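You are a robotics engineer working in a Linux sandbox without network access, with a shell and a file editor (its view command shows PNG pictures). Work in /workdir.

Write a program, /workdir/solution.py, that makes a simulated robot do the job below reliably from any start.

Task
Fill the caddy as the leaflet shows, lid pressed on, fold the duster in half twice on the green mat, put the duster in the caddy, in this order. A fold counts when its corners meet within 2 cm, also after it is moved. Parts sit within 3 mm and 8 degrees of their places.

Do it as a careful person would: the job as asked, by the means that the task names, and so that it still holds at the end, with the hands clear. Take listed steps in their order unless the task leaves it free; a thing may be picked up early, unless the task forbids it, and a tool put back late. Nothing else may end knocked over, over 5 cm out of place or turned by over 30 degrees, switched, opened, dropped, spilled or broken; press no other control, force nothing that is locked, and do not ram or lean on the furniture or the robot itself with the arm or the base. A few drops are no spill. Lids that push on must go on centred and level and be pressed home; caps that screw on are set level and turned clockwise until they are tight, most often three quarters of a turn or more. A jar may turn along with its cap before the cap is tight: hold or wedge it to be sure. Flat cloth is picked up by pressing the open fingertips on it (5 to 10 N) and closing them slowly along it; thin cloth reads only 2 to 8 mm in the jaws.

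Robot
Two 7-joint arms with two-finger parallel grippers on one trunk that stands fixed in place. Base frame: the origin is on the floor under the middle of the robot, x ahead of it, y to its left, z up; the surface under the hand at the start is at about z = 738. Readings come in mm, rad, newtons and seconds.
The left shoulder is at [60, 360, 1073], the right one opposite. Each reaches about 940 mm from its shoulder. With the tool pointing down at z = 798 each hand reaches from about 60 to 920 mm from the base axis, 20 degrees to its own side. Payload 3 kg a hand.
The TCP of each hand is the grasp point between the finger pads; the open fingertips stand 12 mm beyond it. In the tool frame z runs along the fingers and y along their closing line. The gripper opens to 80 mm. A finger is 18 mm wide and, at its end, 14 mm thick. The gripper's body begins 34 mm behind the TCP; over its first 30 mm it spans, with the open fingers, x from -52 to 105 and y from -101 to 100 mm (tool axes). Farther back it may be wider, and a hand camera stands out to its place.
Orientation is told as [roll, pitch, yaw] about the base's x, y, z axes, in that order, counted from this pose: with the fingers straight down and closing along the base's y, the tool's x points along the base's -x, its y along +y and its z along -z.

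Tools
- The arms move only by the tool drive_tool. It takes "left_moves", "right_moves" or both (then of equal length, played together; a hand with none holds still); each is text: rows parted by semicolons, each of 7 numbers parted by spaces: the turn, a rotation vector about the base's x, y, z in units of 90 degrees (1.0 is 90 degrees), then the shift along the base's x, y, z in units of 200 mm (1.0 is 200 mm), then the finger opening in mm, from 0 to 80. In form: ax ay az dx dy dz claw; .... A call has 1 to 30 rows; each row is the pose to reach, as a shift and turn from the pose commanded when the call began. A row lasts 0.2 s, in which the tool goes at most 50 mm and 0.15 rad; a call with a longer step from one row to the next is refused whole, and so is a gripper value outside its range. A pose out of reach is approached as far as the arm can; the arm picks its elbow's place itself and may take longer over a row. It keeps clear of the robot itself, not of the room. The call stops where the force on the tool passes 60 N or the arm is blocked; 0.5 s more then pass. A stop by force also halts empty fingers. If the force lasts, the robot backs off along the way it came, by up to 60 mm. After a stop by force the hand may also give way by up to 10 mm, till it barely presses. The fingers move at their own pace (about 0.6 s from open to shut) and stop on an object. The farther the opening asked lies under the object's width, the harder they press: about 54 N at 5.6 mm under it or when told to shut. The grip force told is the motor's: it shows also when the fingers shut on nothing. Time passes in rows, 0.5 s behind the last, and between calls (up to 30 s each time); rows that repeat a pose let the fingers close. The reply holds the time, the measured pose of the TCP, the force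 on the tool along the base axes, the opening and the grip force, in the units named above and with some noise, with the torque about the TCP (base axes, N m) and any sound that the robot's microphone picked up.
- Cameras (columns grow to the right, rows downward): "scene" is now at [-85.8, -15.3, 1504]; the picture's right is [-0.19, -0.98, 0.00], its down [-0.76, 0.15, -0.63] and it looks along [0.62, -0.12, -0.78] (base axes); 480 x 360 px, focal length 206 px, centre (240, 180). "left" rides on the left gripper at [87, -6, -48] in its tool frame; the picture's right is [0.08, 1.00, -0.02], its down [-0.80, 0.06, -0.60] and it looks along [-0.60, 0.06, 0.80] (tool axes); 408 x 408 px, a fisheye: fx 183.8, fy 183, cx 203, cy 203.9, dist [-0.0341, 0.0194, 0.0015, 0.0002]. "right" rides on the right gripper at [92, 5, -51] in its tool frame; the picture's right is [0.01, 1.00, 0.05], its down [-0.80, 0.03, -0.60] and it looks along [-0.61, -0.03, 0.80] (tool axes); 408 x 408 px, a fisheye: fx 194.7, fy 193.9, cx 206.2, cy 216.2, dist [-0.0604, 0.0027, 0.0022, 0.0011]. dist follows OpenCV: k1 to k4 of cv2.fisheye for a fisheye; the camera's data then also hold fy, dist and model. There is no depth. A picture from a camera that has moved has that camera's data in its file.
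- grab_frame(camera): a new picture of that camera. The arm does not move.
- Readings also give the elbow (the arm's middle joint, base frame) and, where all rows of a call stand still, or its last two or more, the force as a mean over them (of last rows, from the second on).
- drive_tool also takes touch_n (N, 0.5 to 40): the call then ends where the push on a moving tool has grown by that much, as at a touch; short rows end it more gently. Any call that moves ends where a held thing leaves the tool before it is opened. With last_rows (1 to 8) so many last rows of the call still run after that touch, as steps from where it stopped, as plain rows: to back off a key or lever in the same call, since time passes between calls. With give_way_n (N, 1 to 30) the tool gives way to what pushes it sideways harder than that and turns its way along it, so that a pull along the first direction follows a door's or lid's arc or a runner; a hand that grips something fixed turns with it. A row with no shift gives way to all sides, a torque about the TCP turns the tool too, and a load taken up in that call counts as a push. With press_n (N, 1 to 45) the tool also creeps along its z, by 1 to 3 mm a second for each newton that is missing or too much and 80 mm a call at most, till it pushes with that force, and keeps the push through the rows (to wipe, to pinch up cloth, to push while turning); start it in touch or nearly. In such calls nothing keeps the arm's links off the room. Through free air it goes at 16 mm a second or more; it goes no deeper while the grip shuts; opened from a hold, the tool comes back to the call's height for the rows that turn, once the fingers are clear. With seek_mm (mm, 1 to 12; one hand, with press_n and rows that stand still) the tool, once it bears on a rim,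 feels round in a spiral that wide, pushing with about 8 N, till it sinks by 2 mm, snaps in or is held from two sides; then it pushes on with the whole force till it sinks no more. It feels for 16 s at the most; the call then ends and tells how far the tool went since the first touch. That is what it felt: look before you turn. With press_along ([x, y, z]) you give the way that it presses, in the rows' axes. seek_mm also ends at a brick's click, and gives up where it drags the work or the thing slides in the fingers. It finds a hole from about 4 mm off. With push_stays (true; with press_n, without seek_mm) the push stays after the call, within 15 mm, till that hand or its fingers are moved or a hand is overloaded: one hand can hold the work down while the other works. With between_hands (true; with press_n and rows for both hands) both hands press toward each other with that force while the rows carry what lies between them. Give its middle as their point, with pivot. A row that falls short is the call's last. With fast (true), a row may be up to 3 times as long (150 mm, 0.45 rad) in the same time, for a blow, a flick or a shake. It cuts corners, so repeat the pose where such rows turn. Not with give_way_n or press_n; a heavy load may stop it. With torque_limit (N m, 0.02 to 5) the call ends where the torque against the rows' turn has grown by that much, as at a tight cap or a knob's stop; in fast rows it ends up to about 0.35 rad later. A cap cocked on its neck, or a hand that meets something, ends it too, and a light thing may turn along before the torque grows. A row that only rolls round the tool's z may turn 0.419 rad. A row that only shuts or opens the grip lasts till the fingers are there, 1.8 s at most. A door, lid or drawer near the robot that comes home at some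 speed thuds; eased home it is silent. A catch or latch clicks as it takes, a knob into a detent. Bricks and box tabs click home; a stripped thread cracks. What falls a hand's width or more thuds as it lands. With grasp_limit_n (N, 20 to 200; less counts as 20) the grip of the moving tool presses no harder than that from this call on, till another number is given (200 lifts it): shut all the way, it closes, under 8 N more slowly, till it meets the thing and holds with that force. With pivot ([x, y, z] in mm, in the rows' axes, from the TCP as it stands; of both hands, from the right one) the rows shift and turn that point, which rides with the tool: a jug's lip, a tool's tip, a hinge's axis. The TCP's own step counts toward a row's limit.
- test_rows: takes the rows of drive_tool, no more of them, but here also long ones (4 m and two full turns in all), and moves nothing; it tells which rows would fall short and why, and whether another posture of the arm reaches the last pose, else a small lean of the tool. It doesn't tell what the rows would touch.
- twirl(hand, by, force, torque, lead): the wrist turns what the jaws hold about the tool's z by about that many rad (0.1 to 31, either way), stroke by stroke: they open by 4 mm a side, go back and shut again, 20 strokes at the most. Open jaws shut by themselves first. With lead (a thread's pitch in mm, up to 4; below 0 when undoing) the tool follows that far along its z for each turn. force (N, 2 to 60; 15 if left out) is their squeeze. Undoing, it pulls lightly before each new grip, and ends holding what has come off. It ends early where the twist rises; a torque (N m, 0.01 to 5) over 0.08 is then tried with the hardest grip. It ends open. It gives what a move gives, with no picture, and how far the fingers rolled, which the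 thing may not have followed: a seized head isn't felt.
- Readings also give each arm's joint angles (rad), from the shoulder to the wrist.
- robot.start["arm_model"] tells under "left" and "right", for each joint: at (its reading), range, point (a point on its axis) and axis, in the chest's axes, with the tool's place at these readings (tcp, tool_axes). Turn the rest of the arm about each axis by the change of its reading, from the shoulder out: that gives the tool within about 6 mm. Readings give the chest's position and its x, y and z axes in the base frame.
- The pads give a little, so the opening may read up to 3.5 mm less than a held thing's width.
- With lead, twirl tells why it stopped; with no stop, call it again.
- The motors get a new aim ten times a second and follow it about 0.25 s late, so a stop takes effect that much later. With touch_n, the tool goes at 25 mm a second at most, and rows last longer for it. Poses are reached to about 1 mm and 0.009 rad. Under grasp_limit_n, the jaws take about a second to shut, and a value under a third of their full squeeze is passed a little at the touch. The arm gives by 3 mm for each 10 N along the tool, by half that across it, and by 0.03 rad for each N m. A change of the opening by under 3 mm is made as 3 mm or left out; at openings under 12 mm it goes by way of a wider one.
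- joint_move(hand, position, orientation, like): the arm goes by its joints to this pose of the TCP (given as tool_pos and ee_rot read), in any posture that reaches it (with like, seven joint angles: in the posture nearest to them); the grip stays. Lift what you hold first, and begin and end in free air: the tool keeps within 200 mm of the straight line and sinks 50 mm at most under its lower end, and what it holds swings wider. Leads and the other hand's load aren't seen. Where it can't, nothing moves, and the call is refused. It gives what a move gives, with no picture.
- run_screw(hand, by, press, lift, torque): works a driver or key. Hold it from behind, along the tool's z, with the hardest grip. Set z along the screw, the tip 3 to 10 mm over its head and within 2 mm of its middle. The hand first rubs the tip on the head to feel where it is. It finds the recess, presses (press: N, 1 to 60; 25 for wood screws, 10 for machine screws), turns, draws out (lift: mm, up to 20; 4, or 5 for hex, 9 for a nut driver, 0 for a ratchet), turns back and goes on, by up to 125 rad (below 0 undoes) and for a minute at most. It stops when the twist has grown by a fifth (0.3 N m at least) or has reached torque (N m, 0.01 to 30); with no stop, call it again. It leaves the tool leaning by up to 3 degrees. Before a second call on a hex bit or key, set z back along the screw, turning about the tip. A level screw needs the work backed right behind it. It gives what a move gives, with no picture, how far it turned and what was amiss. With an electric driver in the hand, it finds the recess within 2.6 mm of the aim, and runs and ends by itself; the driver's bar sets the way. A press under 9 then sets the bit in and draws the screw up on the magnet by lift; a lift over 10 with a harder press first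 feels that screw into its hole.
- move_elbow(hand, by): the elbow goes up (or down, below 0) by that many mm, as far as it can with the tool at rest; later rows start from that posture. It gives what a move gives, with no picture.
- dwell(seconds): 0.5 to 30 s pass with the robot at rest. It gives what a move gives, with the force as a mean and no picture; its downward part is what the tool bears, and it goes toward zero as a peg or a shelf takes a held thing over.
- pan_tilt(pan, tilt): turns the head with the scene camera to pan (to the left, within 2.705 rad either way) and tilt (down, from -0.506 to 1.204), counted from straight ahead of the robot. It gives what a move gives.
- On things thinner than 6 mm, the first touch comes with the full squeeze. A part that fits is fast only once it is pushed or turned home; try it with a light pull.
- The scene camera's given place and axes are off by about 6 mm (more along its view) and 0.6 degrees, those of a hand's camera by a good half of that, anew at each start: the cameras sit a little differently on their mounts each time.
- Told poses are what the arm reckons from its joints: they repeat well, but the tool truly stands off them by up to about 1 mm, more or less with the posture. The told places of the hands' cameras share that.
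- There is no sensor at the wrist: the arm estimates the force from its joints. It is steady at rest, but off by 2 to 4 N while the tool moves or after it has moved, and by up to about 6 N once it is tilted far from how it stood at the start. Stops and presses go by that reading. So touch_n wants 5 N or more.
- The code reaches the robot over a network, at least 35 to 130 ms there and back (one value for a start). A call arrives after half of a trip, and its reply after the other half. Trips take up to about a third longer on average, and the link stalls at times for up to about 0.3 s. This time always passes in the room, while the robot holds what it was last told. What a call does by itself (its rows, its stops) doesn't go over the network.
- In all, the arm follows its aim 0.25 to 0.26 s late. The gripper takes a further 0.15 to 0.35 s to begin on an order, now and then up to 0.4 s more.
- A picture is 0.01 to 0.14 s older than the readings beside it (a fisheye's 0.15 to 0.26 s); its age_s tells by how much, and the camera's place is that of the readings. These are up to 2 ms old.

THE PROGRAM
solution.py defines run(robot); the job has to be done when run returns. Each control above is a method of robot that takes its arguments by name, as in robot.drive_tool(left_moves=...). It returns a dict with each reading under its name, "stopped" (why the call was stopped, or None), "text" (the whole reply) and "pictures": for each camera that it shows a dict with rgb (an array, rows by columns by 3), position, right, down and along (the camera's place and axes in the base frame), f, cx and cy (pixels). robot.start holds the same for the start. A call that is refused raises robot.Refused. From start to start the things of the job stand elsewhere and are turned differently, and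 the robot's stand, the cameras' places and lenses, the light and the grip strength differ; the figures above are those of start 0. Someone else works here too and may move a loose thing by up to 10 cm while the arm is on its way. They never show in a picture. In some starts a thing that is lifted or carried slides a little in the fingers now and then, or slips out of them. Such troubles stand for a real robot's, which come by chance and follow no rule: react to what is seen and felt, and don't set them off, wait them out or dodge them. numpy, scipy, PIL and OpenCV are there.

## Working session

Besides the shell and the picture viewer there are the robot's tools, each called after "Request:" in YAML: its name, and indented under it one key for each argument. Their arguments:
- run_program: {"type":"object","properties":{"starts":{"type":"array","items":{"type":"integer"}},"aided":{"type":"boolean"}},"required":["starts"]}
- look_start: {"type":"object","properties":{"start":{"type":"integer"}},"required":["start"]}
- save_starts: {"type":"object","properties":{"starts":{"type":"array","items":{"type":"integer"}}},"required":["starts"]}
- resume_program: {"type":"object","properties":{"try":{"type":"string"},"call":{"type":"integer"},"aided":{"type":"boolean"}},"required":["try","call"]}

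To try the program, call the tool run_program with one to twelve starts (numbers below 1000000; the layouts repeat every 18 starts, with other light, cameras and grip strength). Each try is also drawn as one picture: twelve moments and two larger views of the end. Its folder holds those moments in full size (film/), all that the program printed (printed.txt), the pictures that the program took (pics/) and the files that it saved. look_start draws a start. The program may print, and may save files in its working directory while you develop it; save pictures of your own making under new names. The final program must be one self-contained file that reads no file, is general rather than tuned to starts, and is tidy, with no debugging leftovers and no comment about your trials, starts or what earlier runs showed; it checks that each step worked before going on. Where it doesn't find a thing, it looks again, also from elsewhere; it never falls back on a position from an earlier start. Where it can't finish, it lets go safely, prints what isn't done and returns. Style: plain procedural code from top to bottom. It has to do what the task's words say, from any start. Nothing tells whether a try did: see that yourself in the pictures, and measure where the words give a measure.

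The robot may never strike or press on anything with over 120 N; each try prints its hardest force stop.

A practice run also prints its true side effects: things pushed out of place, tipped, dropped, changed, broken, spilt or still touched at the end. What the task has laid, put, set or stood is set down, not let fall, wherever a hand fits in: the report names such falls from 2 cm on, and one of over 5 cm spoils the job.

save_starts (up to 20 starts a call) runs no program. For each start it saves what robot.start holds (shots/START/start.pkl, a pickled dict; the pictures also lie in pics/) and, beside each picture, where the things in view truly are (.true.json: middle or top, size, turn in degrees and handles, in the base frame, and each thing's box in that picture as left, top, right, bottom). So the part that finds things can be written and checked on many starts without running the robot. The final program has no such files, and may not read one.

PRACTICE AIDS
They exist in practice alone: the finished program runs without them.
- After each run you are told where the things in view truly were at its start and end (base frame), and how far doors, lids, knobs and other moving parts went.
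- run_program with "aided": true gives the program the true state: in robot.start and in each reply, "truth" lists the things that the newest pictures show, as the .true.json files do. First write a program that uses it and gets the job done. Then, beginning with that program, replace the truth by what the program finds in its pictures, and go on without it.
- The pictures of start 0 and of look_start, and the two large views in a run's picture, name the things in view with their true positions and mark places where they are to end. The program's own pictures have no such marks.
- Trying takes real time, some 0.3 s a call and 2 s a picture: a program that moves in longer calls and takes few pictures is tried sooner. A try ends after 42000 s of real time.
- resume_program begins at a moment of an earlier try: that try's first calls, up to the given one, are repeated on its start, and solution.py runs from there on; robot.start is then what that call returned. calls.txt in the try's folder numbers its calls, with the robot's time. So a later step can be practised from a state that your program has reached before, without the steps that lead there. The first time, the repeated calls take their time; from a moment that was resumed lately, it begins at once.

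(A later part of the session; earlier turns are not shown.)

View /workdir/tmp/sheet_scene0.png

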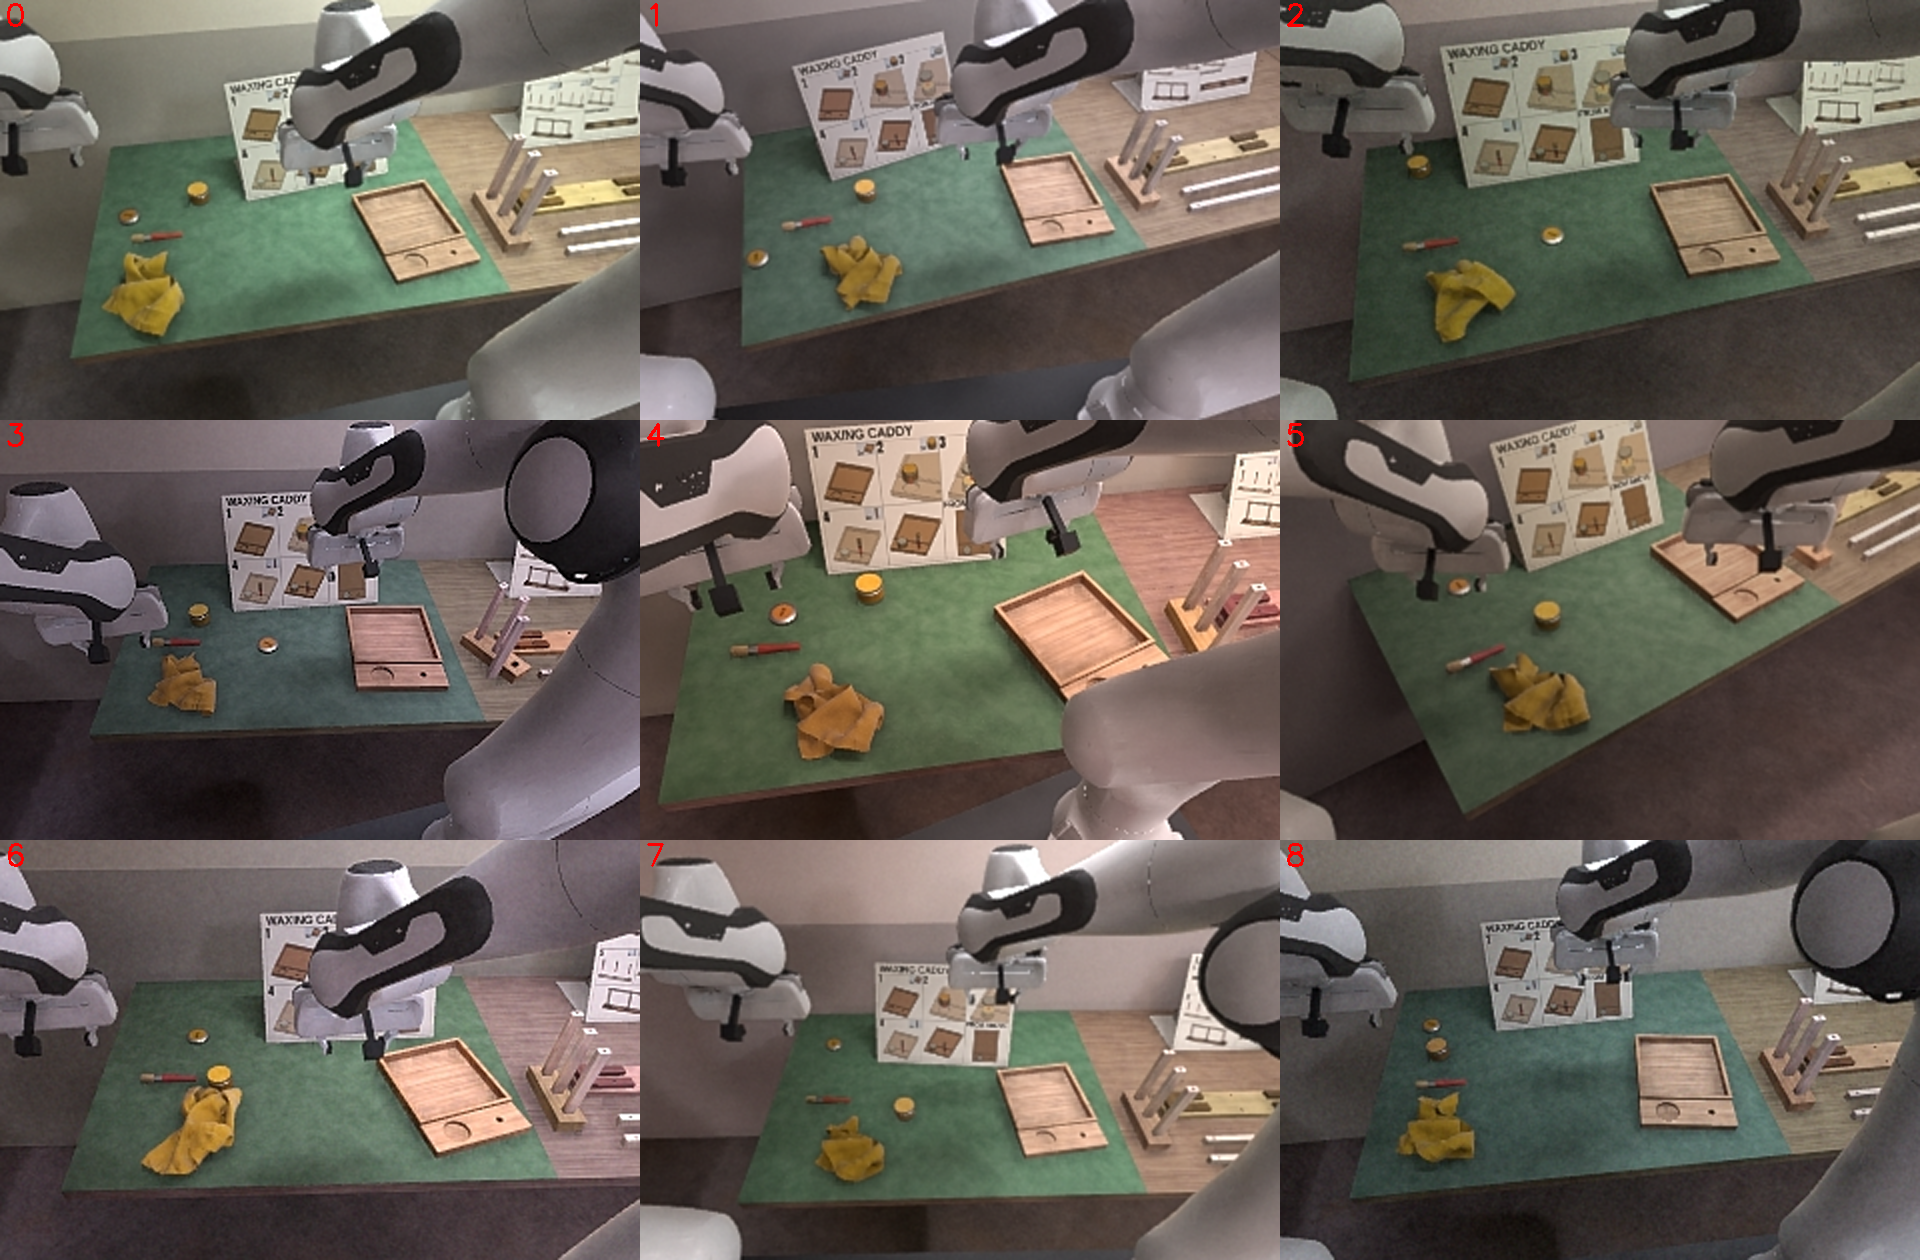

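View /workdir/tmp/sheet_scene1.png

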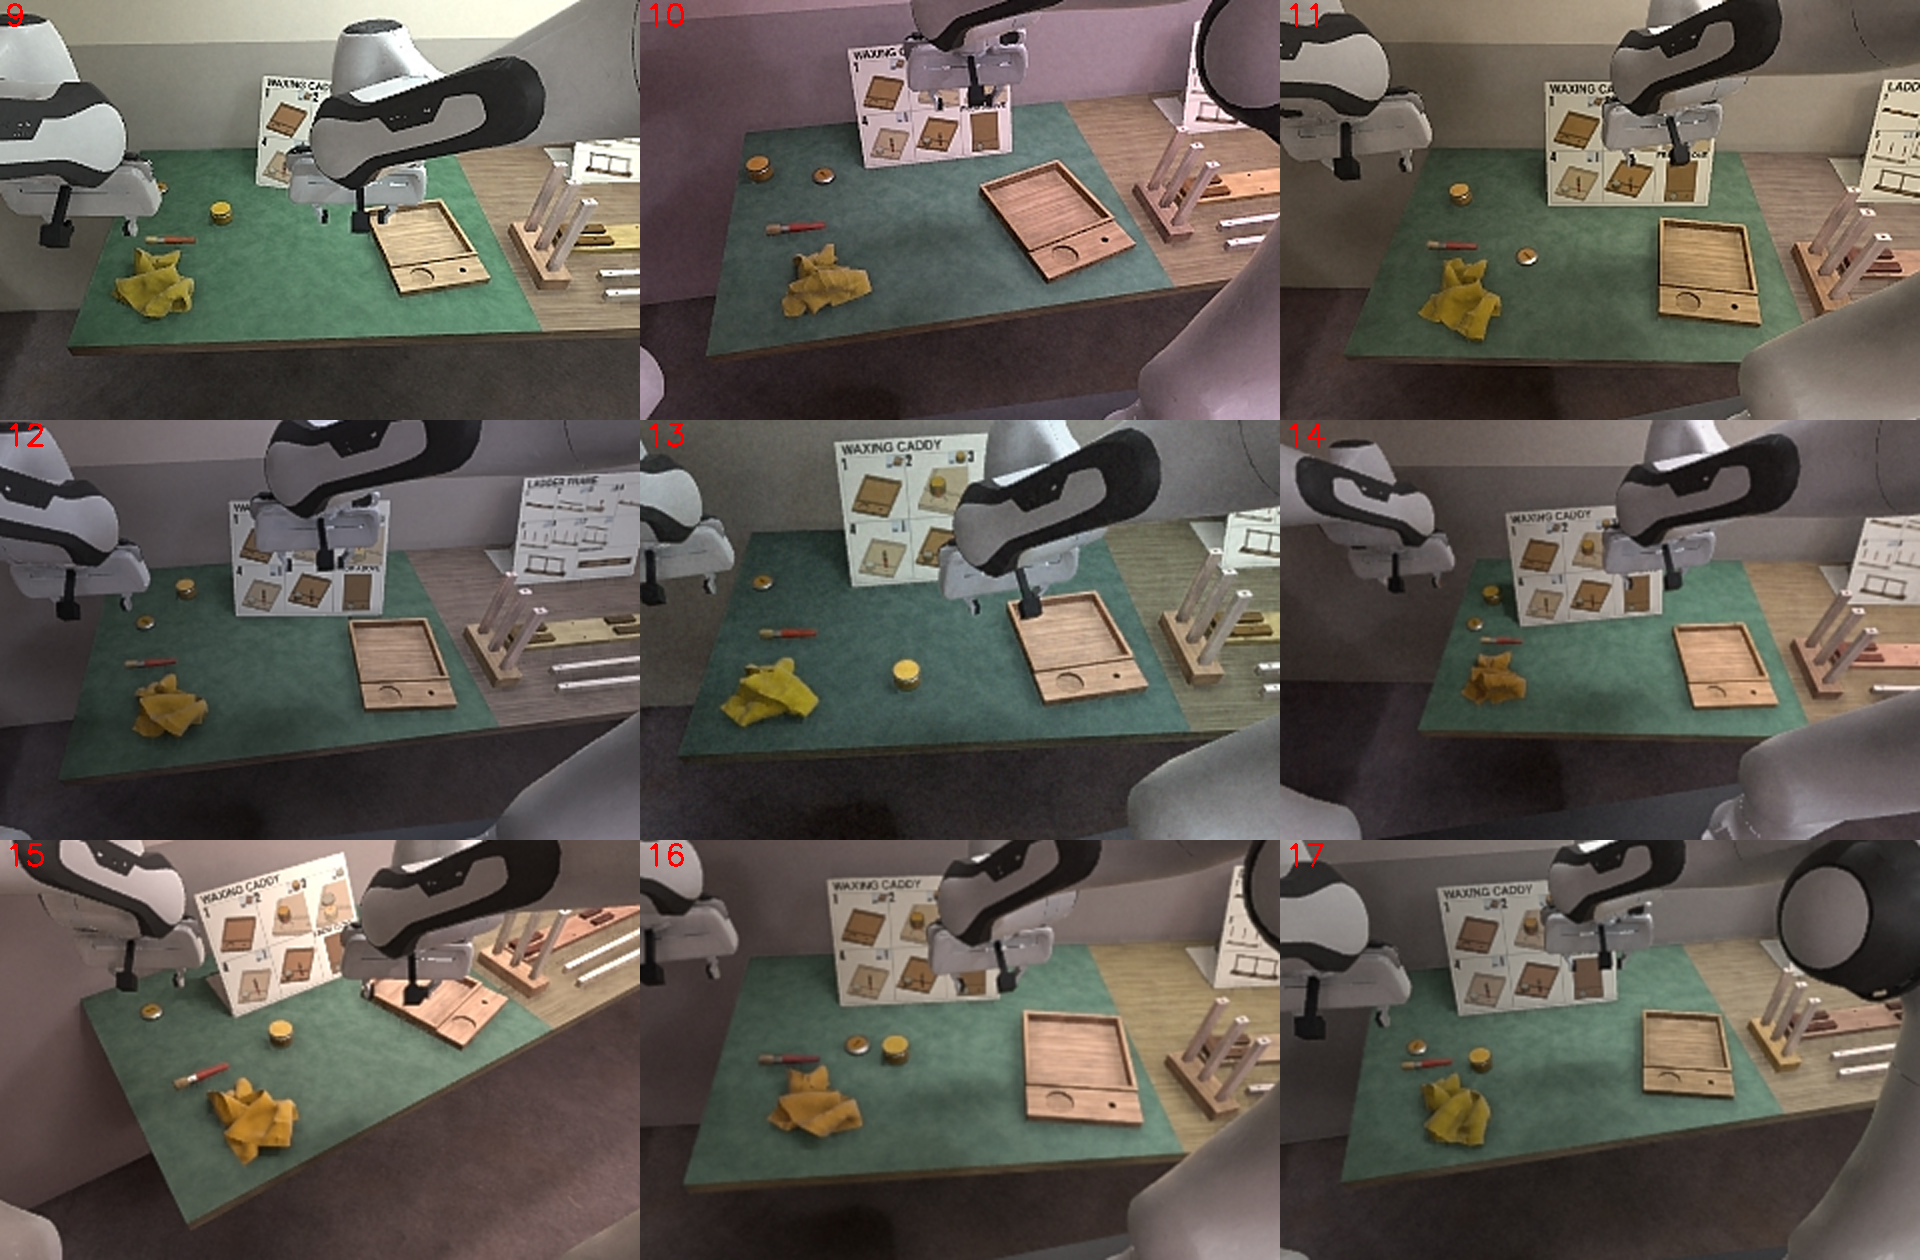

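View /workdir/tmp/sheet_left0.png

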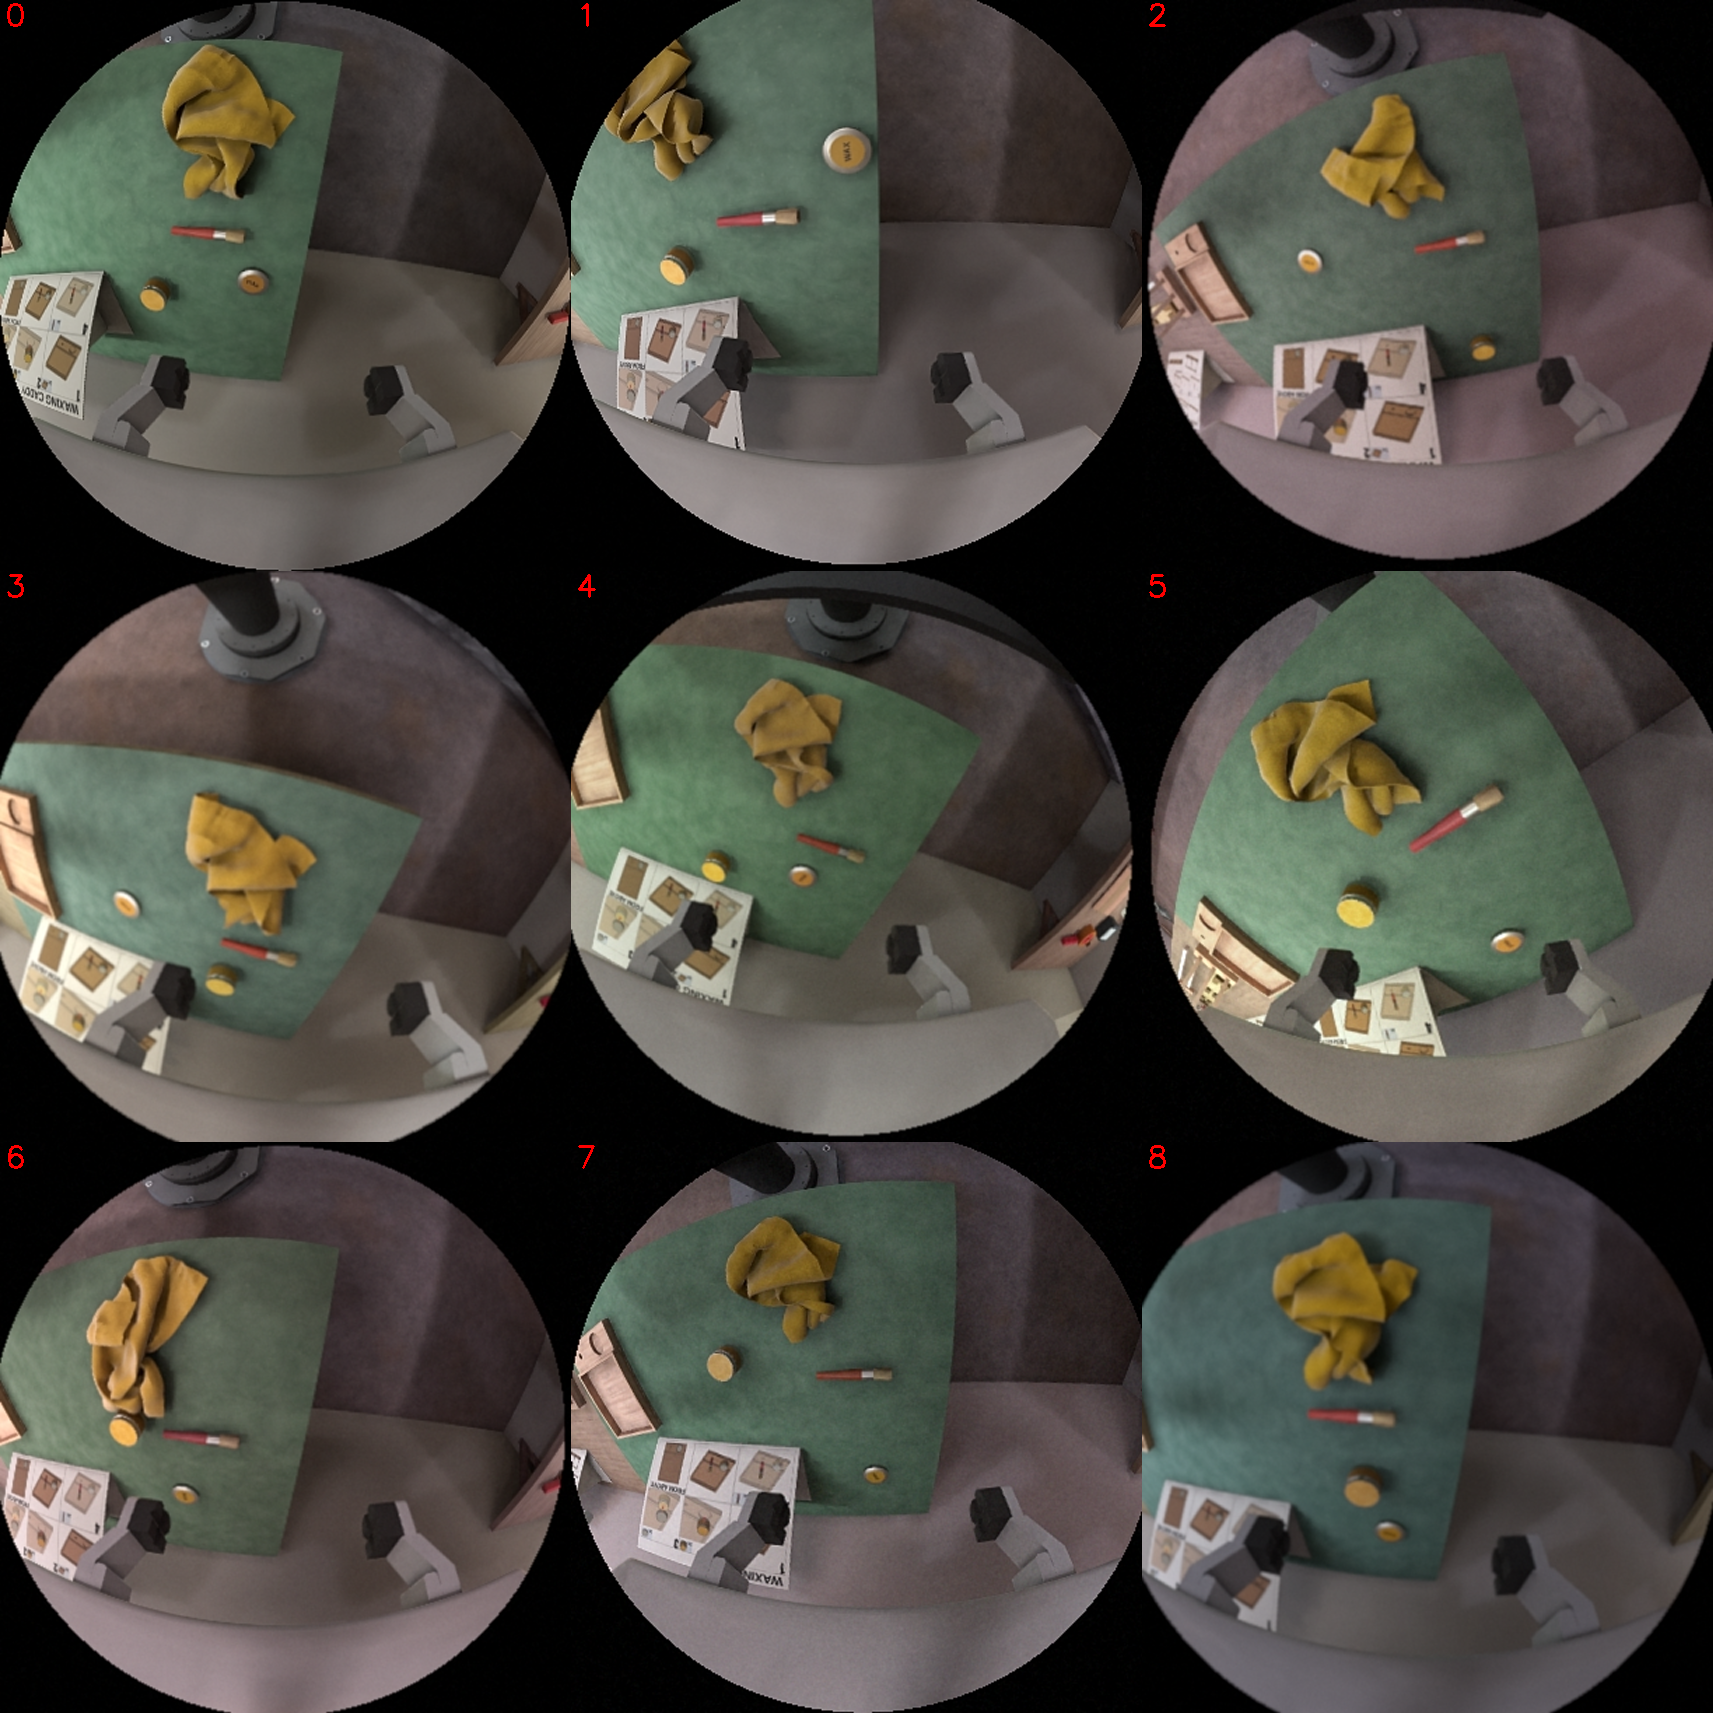

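View /workdir/tmp/sheet_right0.png

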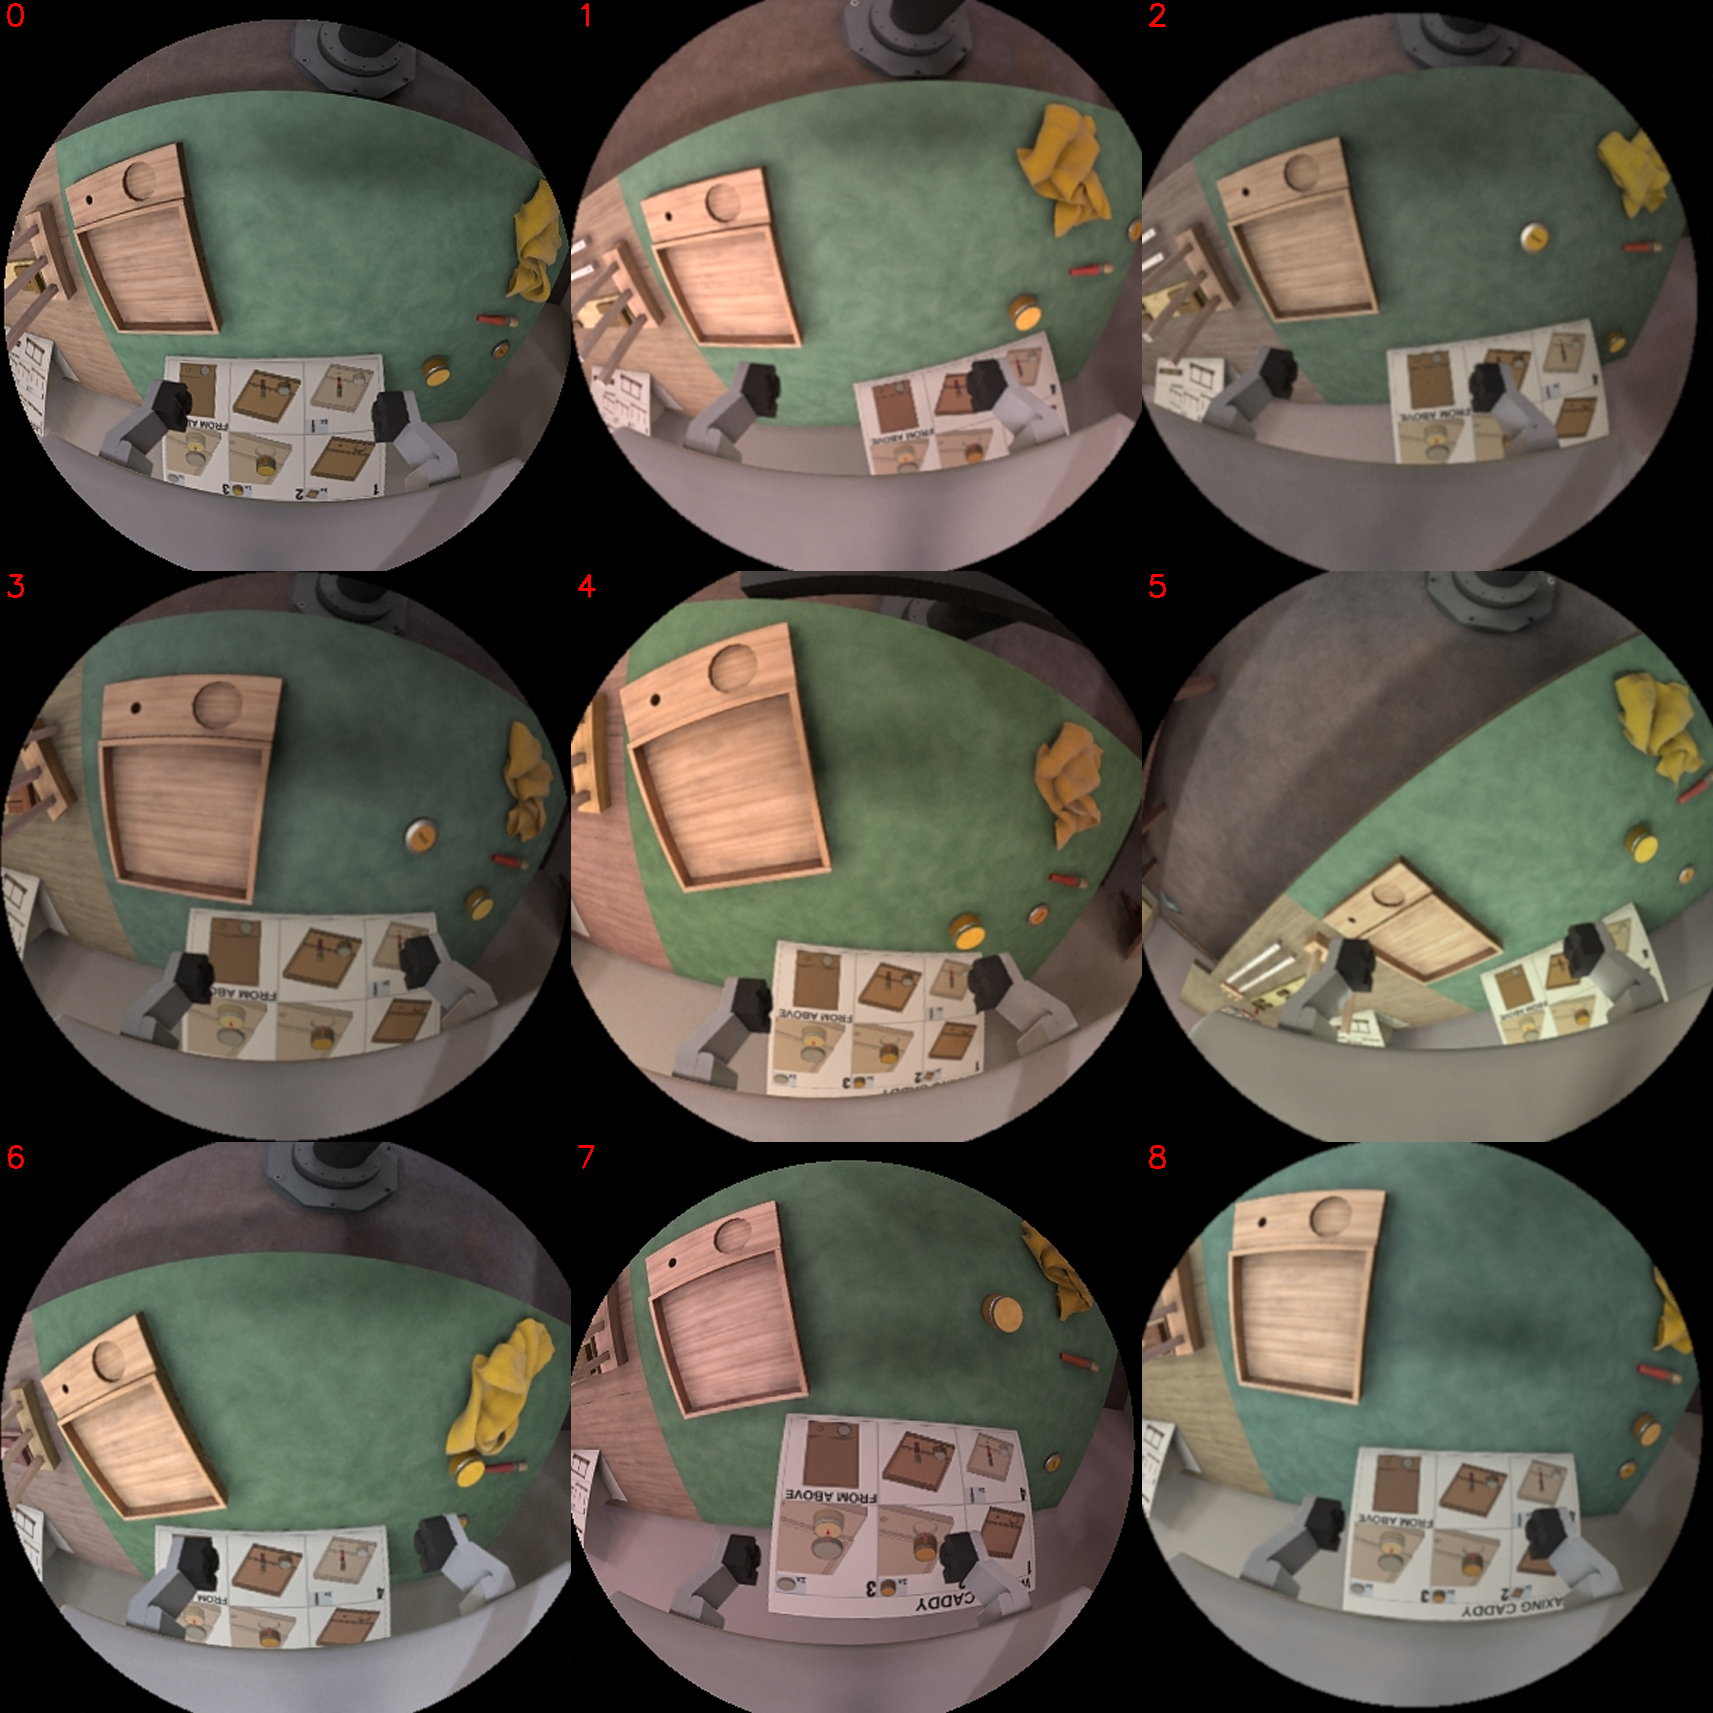

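```bash
mkdir -p /workdir/dev && cd /workdir && cat > dev/base0.py <<'E'
import time, pickle, json
import numpy as np
import cv2
from scipy.spatial.transform import Rotation as Rot

DOWN = np.diag([-1.0, 1.0, -1.0])
S = {}

def note(r):
    S['r'] = r
    if 'truth' in r and r['truth']:
        tr = r['truth']
        if isinstance(tr, dict): tr = tr.get('things', tr)
        for t in tr:
            S.setdefault('truth', {})[t['name'] + ('_top' if 'top' in t else '')] = t
    return r

def pos(h): return np.array(S['r'][h + '_tool_pos'], float)
def rot(h): return Rot.from_euler('xyz', S['r'][h + '_ee_rot']).as_matrix() @ DOWN
def force(h): return np.array(S['r'][h + '_wrist_force'], float)
def width(h): return S['r'][h + '_grip_width']
def E(roll=0, pitch=0, yaw=0): return Rot.from_euler('xyz', [roll, pitch, yaw], degrees=True).as_matrix() @ DOWN

def begin(robot):
    S['robot'] = robot
    note(robot.start)
    S['grip'] = {h: (80 if robot.start[h + '_gripper_force'] < 5 and width(h) > 75 else (width(h) if robot.start[h + '_gripper_force'] < 5 else 0)) for h in ('left', 'right')}
    S['n'] = 0

def rows_text(rows):
    return '; '.join(' '.join('%.5f' % v for v in r) for r in rows)

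def move(targets, step=40.0, astep=0.13, hold=0, **kw):
    """targets: {hand: (pos|None, R|None, grip|None)}"""
    while True:
        plan = {}
        n = 1
        for h, (p, R, g) in targets.items():
            dp = np.zeros(3) if p is None else np.asarray(p, float) - pos(h)
            rv = np.zeros(3) if R is None else Rot.from_matrix(R @ rot(h).T).as_rotvec()
            if g is not None: S['grip'][h] = g
            plan[h] = (dp, rv)
            n = max(n, int(np.ceil(np.linalg.norm(dp) / step)), int(np.ceil(np.linalg.norm(rv) / astep)))
        m = min(n, 30)
        fr = [(i + 1) / n for i in range(m)]
        if m == n: fr += [1.0] * min(hold, 30 - m)
        args = {h + '_moves': rows_text([list(rv * f / (np.pi / 2)) + list(dp * f / 200) + [S['grip'][h]] for f in fr]) for h, (dp, rv) in plan.items()}
        r = note(S['robot'].drive_tool(**args, **kw))
        if r['stopped']: print('  stopped:', r['stopped'])
        if m == n or r['stopped']: return r

def go(h, p=None, R=None, g=None, **kw):
    return move({h: (p, R, g)}, **kw)

def snap(cam, tag=''):
    r = note(S['robot'].grab_frame(camera=cam))
    p = r['pictures'][cam]
    S['n'] += 1
    d = dict(p); d['truth'] = r.get('truth'); d['read'] = {k: v for k, v in r.items() if k not in ('pictures', 'truth')}
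    pickle.dump(d, open('snap_%03d_%s_%s.pkl' % (S['n'], cam, tag), 'wb'))
    return p

def show(h, tag=''):
    r = S['r']
    print(tag, 't=%.1f' % r['time_s'], 'wall=%.0f' % (time.time() - T0), h, r[h + '_tool_pos'], r[h + '_ee_rot'], 'F', r[h + '_wrist_force'], 'w', width(h), r[h + '_gripper_force'], 'q', r[h + '_joint angles'])
T0 = time.time()
E
cat dev/base0.py > solution.py; cat >> solution.py <<'E'

def run(robot):
    begin(robot)
    print(robot.start.get('truth'))
    print([a for a in dir(robot) if not a.startswith('_')])
    r = go('right', [690, -241, 930], E(0, -25, 0)); show('right'); print(r['text']); print(r.keys(), r['pictures'].keys())
    snap('right', 'leaf'); show('right')
    print(S['r']['text'])
    go('right', [700, -140, 850], E(0, -25, 0)); snap('right', 'leaf')
    go('right', [720, -340, 850], E(0, -25, 0)); snap('right', 'leaf')
    go('right', [560, -430, 900], E(0, 20, 0)); snap('right', 'caddy'); show('right')
    go('right', [480, -440, 820], E(0, 0, 0)); snap('right', 'caddy')
    go('left', [780, 75, 830], E(0, 0, 0)); snap('left', 'tin'); show('left')
    go('left', [750, 258, 800], E(0, 0, 0)); snap('left', 'lid')
    go('left', [680, 185, 810], E(0, 0, 0)); snap('left', 'brush')
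    go('left', [560, 203, 880], E(0, 15, 0)); snap('left', 'duster'); show('left')
    snap('scene')
E
```

```text
(no output)
```

Request:
run_program:
  starts: [0]
  aided: true

```text
start 0: the program crashed; ended at 2 s after 2 calls; force stops 0; side effects: none; picture: runs/003_start0/film.png
truly, at the start (base frame, mm): wax tin middle [774.0, 75.0, 757.0], turned 113.0 degrees; wax brush middle [653.0, 185.0, 747.0], turned 169.0 degrees; tin lid middle [744.0, 258.0, 743.0], turned 63.0 degrees; duster middle [500.0, 203.0, 754.0], its own corners [[593.0, 241.0, 739.0], [589.0, 159.0, 752.0], [394.0, 193.0, 738.0], [473.0, 301.0, 738.0]], 27% lying open; green mat top [699.0, -129.0, 738.0], turned -92.0 degrees; caddy top [583.0, -429.0, 743.0], turned -85.0 degrees; caddy middle [548.0, -432.0, 752.0], turned -85.0 degrees; waxing caddy leaflet middle [848.0, -241.0, 865.0], turned -85.0 degrees
truly, at the end (base frame, mm): wax tin middle [774.0, 75.0, 757.0], turned 113.0 degrees; wax brush middle [653.0, 185.0, 747.0], turned 169.0 degrees; tin lid middle [744.0, 258.0, 743.0], turned 63.0 degrees; duster middle [500.0, 203.0, 754.0], its own corners [[593.0, 241.0, 739.0], [589.0, 159.0, 752.0], [394.0, 193.0, 738.0], [473.0, 301.0, 738.0]], 27% lying open; green mat top [699.0, -129.0, 738.0], turned -92.0 degrees; caddy top [583.0, -429.0, 743.0], turned -85.0 degrees; waxing caddy leaflet middle [848.0, -241.0, 865.0], turned -85.0 degrees; caddy middle [548.0, -432.0, 752.0], turned -85.0 degrees; ladder rung middle [591.0, -660.0, 848.0], turned -92.0 degrees
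[583.0, -429.0, 743.0], 'size': [191.0, 191.0], 'yaw': -85.0}, {'name': 'caddy', 'centre': [548.0, -432.0, 752.0], 'size': [210.0, 280.0, 29.0], 'yaw': -85.0, 'tilt': 0, 'foot_top_z': [738.0, 767.0]}, {'name': 'waxing caddy leaflet', 'centre': [848.0, -241.0, 865.0], 'size': [403.0, 185.0, 255.0], 'yaw': -85.0, 'tilt': 0, 'foot_top_z': [738.0, 992.0]}]
['Refused', 'start']
 t=1.7 wall=1 right [690.0, -240.8, 929.8] [-0.002, -0.434, 0.002] F [-1.4, -0.2, -2.6] w 80.0 0.1 q [0.199, 0.339, -0.03, 2.164, -0.293, 0.218, 0.443]
time_s: 1.7
left_tool_pos: [575.2, 289.9, 1047.5]
left_ee_rot: [0.0, 0.0, 0.0]
left_wrist_force: [-1.5, 1.5, -2.5]
left_ft_torque: [-0.21, -0.12, 0.0]
left_grip_width: 80.0
left_gripper_force: 0.0
left_joint angles: [0.087, -0.056, 0.047, 2.199, 0.003, 0.998, 0.133]
left_elbow: [124.2, 350.0, 1393.1]
right_tool_pos: [690.0, -240.8, 929.8]
right_ee_rot: [-0.002, -0.434, 0.002]
right_wrist_force: [-1.4, -0.2, -2.6]
right_ft_torque: [0.28, -0.24, -0.08]
right_grip_width: 80.0
right_gripper_force: 0.1
right_joint angles: [0.199, 0.339, -0.03, 2.164, -0.293, 0.218, 0.443]
right_elbow: [239.9, -326.0, 1344.0]
right joints allow a turn about the tool's z of: [2.618, -4.712]
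chest position: [-0.3, -0.1, 1073.1]
chest axes: [[1.0, 0.0, 0.0002], [0.0, 1.0, 0.0], [-0.0002, 0.0, 1.0]]
head pan, tilt: [-0.194, 0.892]
dict_keys(['stopped', 'text', 'time_s', 'left_tool_pos', 'left_ee_rot', 'left_wrist_force', 'left_ft_torque', 'left_grip_width', 'left_gripper_force', 'left_joint angles', 'left_elbow', 'right_tool_pos', 'right_ee_rot', 'right_wrist_force', 'right_ft_torque', 'right_grip_width', 'right_gripper_force', 'right_joint angles', 'right_elbow', "right joints allow a turn about the tool's z of", 'chest position', 'chest axes', 'head pan, tilt', 'truth', 'pictures']) dict_keys([])
Traceback (most recent call last):
  File "solution.py", line 73, in run
    snap('right', 'leaf'); show('right')
                           ~~~~^^^^^^^^^
  File "solution.py", line 65, in show
    print(tag, 't=%.1f' % r['time_s'], 'wall=%.0f' % (time.time() - T0), h, r[h + '_tool_pos'], r[h + '_ee_rot'], 'F', r[h + '_wrist_force'], 'w', width(h), r[h + '_gripper_force'], 'q', r[h + '_joint angles'])
                          ~^^^^^^^^^^
KeyError: 'time_s'
```

```bash
cd /workdir && sed -i "s/^    S\['r'\] = r$/    S.setdefault('r', {}).update(r)/" dev/base0.py solution.py && grep -n "setdefault('r'" solution.py
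```

```text
10:    S.setdefault('r', {}).update(r)
```

Request:
run_program:
  starts: [0]
  aided: true

```text
start 0: the program ran to its end; ended at 15 s after 19 calls; force stops 0; side effects: none; picture: runs/004_start0/film.png
truly, at the start (base frame, mm): wax tin middle [774.0, 75.0, 757.0], turned 113.0 degrees; wax brush middle [653.0, 185.0, 747.0], turned 169.0 degrees; tin lid middle [744.0, 258.0, 743.0], turned 63.0 degrees; duster middle [500.0, 203.0, 754.0], its own corners [[593.0, 241.0, 739.0], [589.0, 159.0, 752.0], [394.0, 193.0, 738.0], [473.0, 301.0, 738.0]], 27% lying open; green mat top [699.0, -129.0, 738.0], turned -92.0 degrees; caddy top [583.0, -429.0, 743.0], turned -85.0 degrees; caddy middle [548.0, -432.0, 752.0], turned -85.0 degrees; waxing caddy leaflet middle [848.0, -241.0, 865.0], turned -85.0 degrees
truly, at the end (base frame, mm): wax tin middle [774.0, 75.0, 757.0], turned 113.0 degrees; wax brush middle [653.0, 185.0, 747.0], turned 169.0 degrees; tin lid middle [744.0, 258.0, 743.0], turned 63.0 degrees; duster middle [500.0, 203.0, 754.0], its own corners [[593.0, 241.0, 739.0], [589.0, 159.0, 752.0], [394.0, 193.0, 738.0], [473.0, 301.0, 738.0]], 27% lying open; green mat top [699.0, -129.0, 738.0], turned -92.0 degrees; caddy top [583.0, -429.0, 743.0], turned -85.0 degrees; caddy middle [548.0, -432.0, 752.0], turned -85.0 degrees; ladder rung middle [466.0, -655.0, 848.0], turned -92.0 degrees; ladder rung middle [529.0, -657.0, 848.0], turned -92.0 degrees; rung stand middle [529.0, -657.0, 753.0], turned -2.0 degrees; ladder rung middle [591.0, -660.0, 848.0], turned -92.0 degrees; waxing caddy leaflet middle [848.0, -241.0, 865.0], turned -85.0 degrees
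-129.0, 738.0], 'size': [930.0, 690.0], 'yaw': -92.0}, {'name': 'caddy', 'top': [583.0, -429.0, 743.0], 'size': [191.0, 191.0], 'yaw': -85.0}, {'name': 'caddy', 'centre': [548.0, -432.0, 752.0], 'size': [210.0, 280.0, 29.0], 'yaw': -85.0, 'tilt': 0, 'foot_top_z': [738.0, 767.0]}, {'name': 'waxing caddy leaflet', 'centre': [848.0, -241.0, 865.0], 'size': [403.0, 185.0, 255.0], 'yaw': -85.0, 'tilt': 0, 'foot_top_z': [738.0, 992.0]}]
['Refused', 'start']
 t=1.7 wall=1 right [690.0, -240.8, 929.8] [-0.002, -0.434, 0.002] F [-1.4, -0.2, -2.6] w 80.0 0.1 q [0.199, 0.339, -0.03, 2.164, -0.293, 0.218, 0.443]
time_s: 1.7
left_tool_pos: [575.2, 289.9, 1047.5]
left_ee_rot: [0.0, 0.0, 0.0]
left_wrist_force: [-1.5, 1.5, -2.5]
left_ft_torque: [-0.21, -0.12, 0.0]
left_grip_width: 80.0
left_gripper_force: 0.0
left_joint angles: [0.087, -0.056, 0.047, 2.199, 0.003, 0.998, 0.133]
left_elbow: [124.2, 350.0, 1393.1]
right_tool_pos: [690.0, -240.8, 929.8]
right_ee_rot: [-0.002, -0.434, 0.002]
right_wrist_force: [-1.4, -0.2, -2.6]
right_ft_torque: [0.28, -0.24, -0.08]
right_grip_width: 80.0
right_gripper_force: 0.1
right_joint angles: [0.199, 0.339, -0.03, 2.164, -0.293, 0.218, 0.443]
right_elbow: [239.9, -326.0, 1344.0]
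right joints allow a turn about the tool's z of: [2.618, -4.712]
chest position: [-0.3, -0.1, 1073.1]
chest axes: [[1.0, 0.0, 0.0002], [0.0, 1.0, 0.0], [-0.0002, 0.0, 1.0]]
head pan, tilt: [-0.194, 0.892]
dict_keys(['stopped', 'text', 'time_s', 'left_tool_pos', 'left_ee_rot', 'left_wrist_force', 'left_ft_torque', 'left_grip_width', 'left_gripper_force', 'left_joint angles', 'left_elbow', 'right_tool_pos', 'right_ee_rot', 'right_wrist_force', 'right_ft_torque', 'right_grip_width', 'right_gripper_force', 'right_joint angles', 'right_elbow', "right joints allow a turn about the tool's z of", 'chest position', 'chest axes', 'head pan, tilt', 'truth', 'pictures']) dict_keys([])
 t=1.7 wall=1 right [690.0, -240.8, 929.8] [-0.002, -0.434, 0.002] F [-1.4, -0.2, -2.6] w 80.0 0.1 q [0.199, 0.339, -0.03, 2.164, -0.293, 0.218, 0.443]
taken
 t=6.9 wall=5 right [560.1, -430.8, 901.1] [-0.007, 0.342, -0.002] F [0.0, 0.6, -2.5] w 80.0 0.0 q [-0.356, 0.3, 0.239, 2.103, -0.129, 1.091, -0.037]
 t=10.7 wall=8 left [780.4, 74.6, 830.7] [0.002, 0.002, 0.0] F [-1.4, 0.3, -1.4] w 80.0 0.0 q [0.323, 1.044, 0.091, 1.059, -0.091, 1.044, 0.415]
 t=14.9 wall=12 left [560.0, 203.0, 879.7] [-0.003, 0.255, 0.0] F [3.7, -2.4, -1.4] w 80.0 0.1 q [0.138, 0.333, 0.15, 2.121, 0.031, 0.935, 0.265]
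```

```bash
cd /workdir && ls -R runs/004_start0 | head -80; cat runs/004_start0/calls.txt | cut -c1-200; cat > dev/sheet.py <<'E'
import sys, glob, pickle, numpy as np, cv2, os
def sheet(files, out, cols=3, scale=1.5, flip=True):
    ims=[]
    for f in files:
        if f.endswith('.pkl'): im=pickle.load(open(f,'rb'))['rgb'][...,::-1].copy()
        else: im=cv2.imread(f)
        if flip and im.shape[0]==im.shape[1]==408: im=im[::-1,::-1].copy()
        im=cv2.resize(im,None,fx=scale,fy=scale,interpolation=cv2.INTER_CUBIC)
        cv2.putText(im,os.path.basename(f)[:-4],(3,15),0,0.5,(0,0,255),1)
        ims.append(im)
    H=max(i.shape[0] for i in ims);W=max(i.shape[1] for i in ims)
    ims=[np.pad(i,((0,H-i.shape[0]),(0,W-i.shape[1]),(0,0))) for i in ims]
    while len(ims)%cols: ims.append(np.zeros_like(ims[0]))
    cv2.imwrite(out,np.vstack([np.hstack(ims[i:i+cols]) for i in range(0,len(ims),cols)]))
if __name__=='__main__':
    sheet(sys.argv[4:],sys.argv[1],int(sys.argv[2]),float(sys.argv[3]))
E
python3 dev/sheet.py tmp/a.png 3 1.6 runs/004_start0/snap_00*.pkl
```

```text
runs/004_start0:
calls.txt
film
film.png
pics
printed.txt
snap_001_right_leaf.pkl
snap_002_right_leaf.pkl
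snap_003_right_leaf.pkl
snap_004_right_caddy.pkl
snap_005_right_caddy.pkl
snap_006_left_tin.pkl
snap_007_left_lid.pkl
snap_008_left_brush.pkl
snap_009_left_duster.pkl
snap_010_scene_.pkl
solution.py

runs/004_start0/film:
00_0s.png
01_0s.png
02_7s.png
03_7s.png
04_7s.png
05_12s.png
06_12s.png
07_15s.png
08_15s.png
09_15s.png
10_15s.png
11_15s.png

runs/004_start0/pics:
000_left.json
000_left.png
000_right.json
000_right.png
000_scene.json
000_scene.png
002_right.json
002_right.png
004_right.json
004_right.png
006_right.json
006_right.png
009_right.json
009_right.png
011_right.json
011_right.png
013_left.json
013_left.png
016_left.json
016_left.png
018_left.json
018_left.png
020_left.json
020_left.png
021_scene.json
021_scene.png
1 1.7 s drive_tool
2 1.8 s grab_frame
3 3.1 s drive_tool
4 3.2 s grab_frame
5 4.9 s drive_tool
6 5.0 s grab_frame
7 6.9 s drive_tool
8 7.0 s grab_frame
9 8.1 s drive_tool
10 8.2 s grab_frame
11 10.7 s drive_tool
12 10.7 s grab_frame
13 12.3 s drive_tool
14 12.3 s grab_frame
15 13.5 s drive_tool
16 13.5 s grab_frame
17 14.9 s drive_tool
18 14.9 s grab_frame
19 15.0 s grab_frame
```

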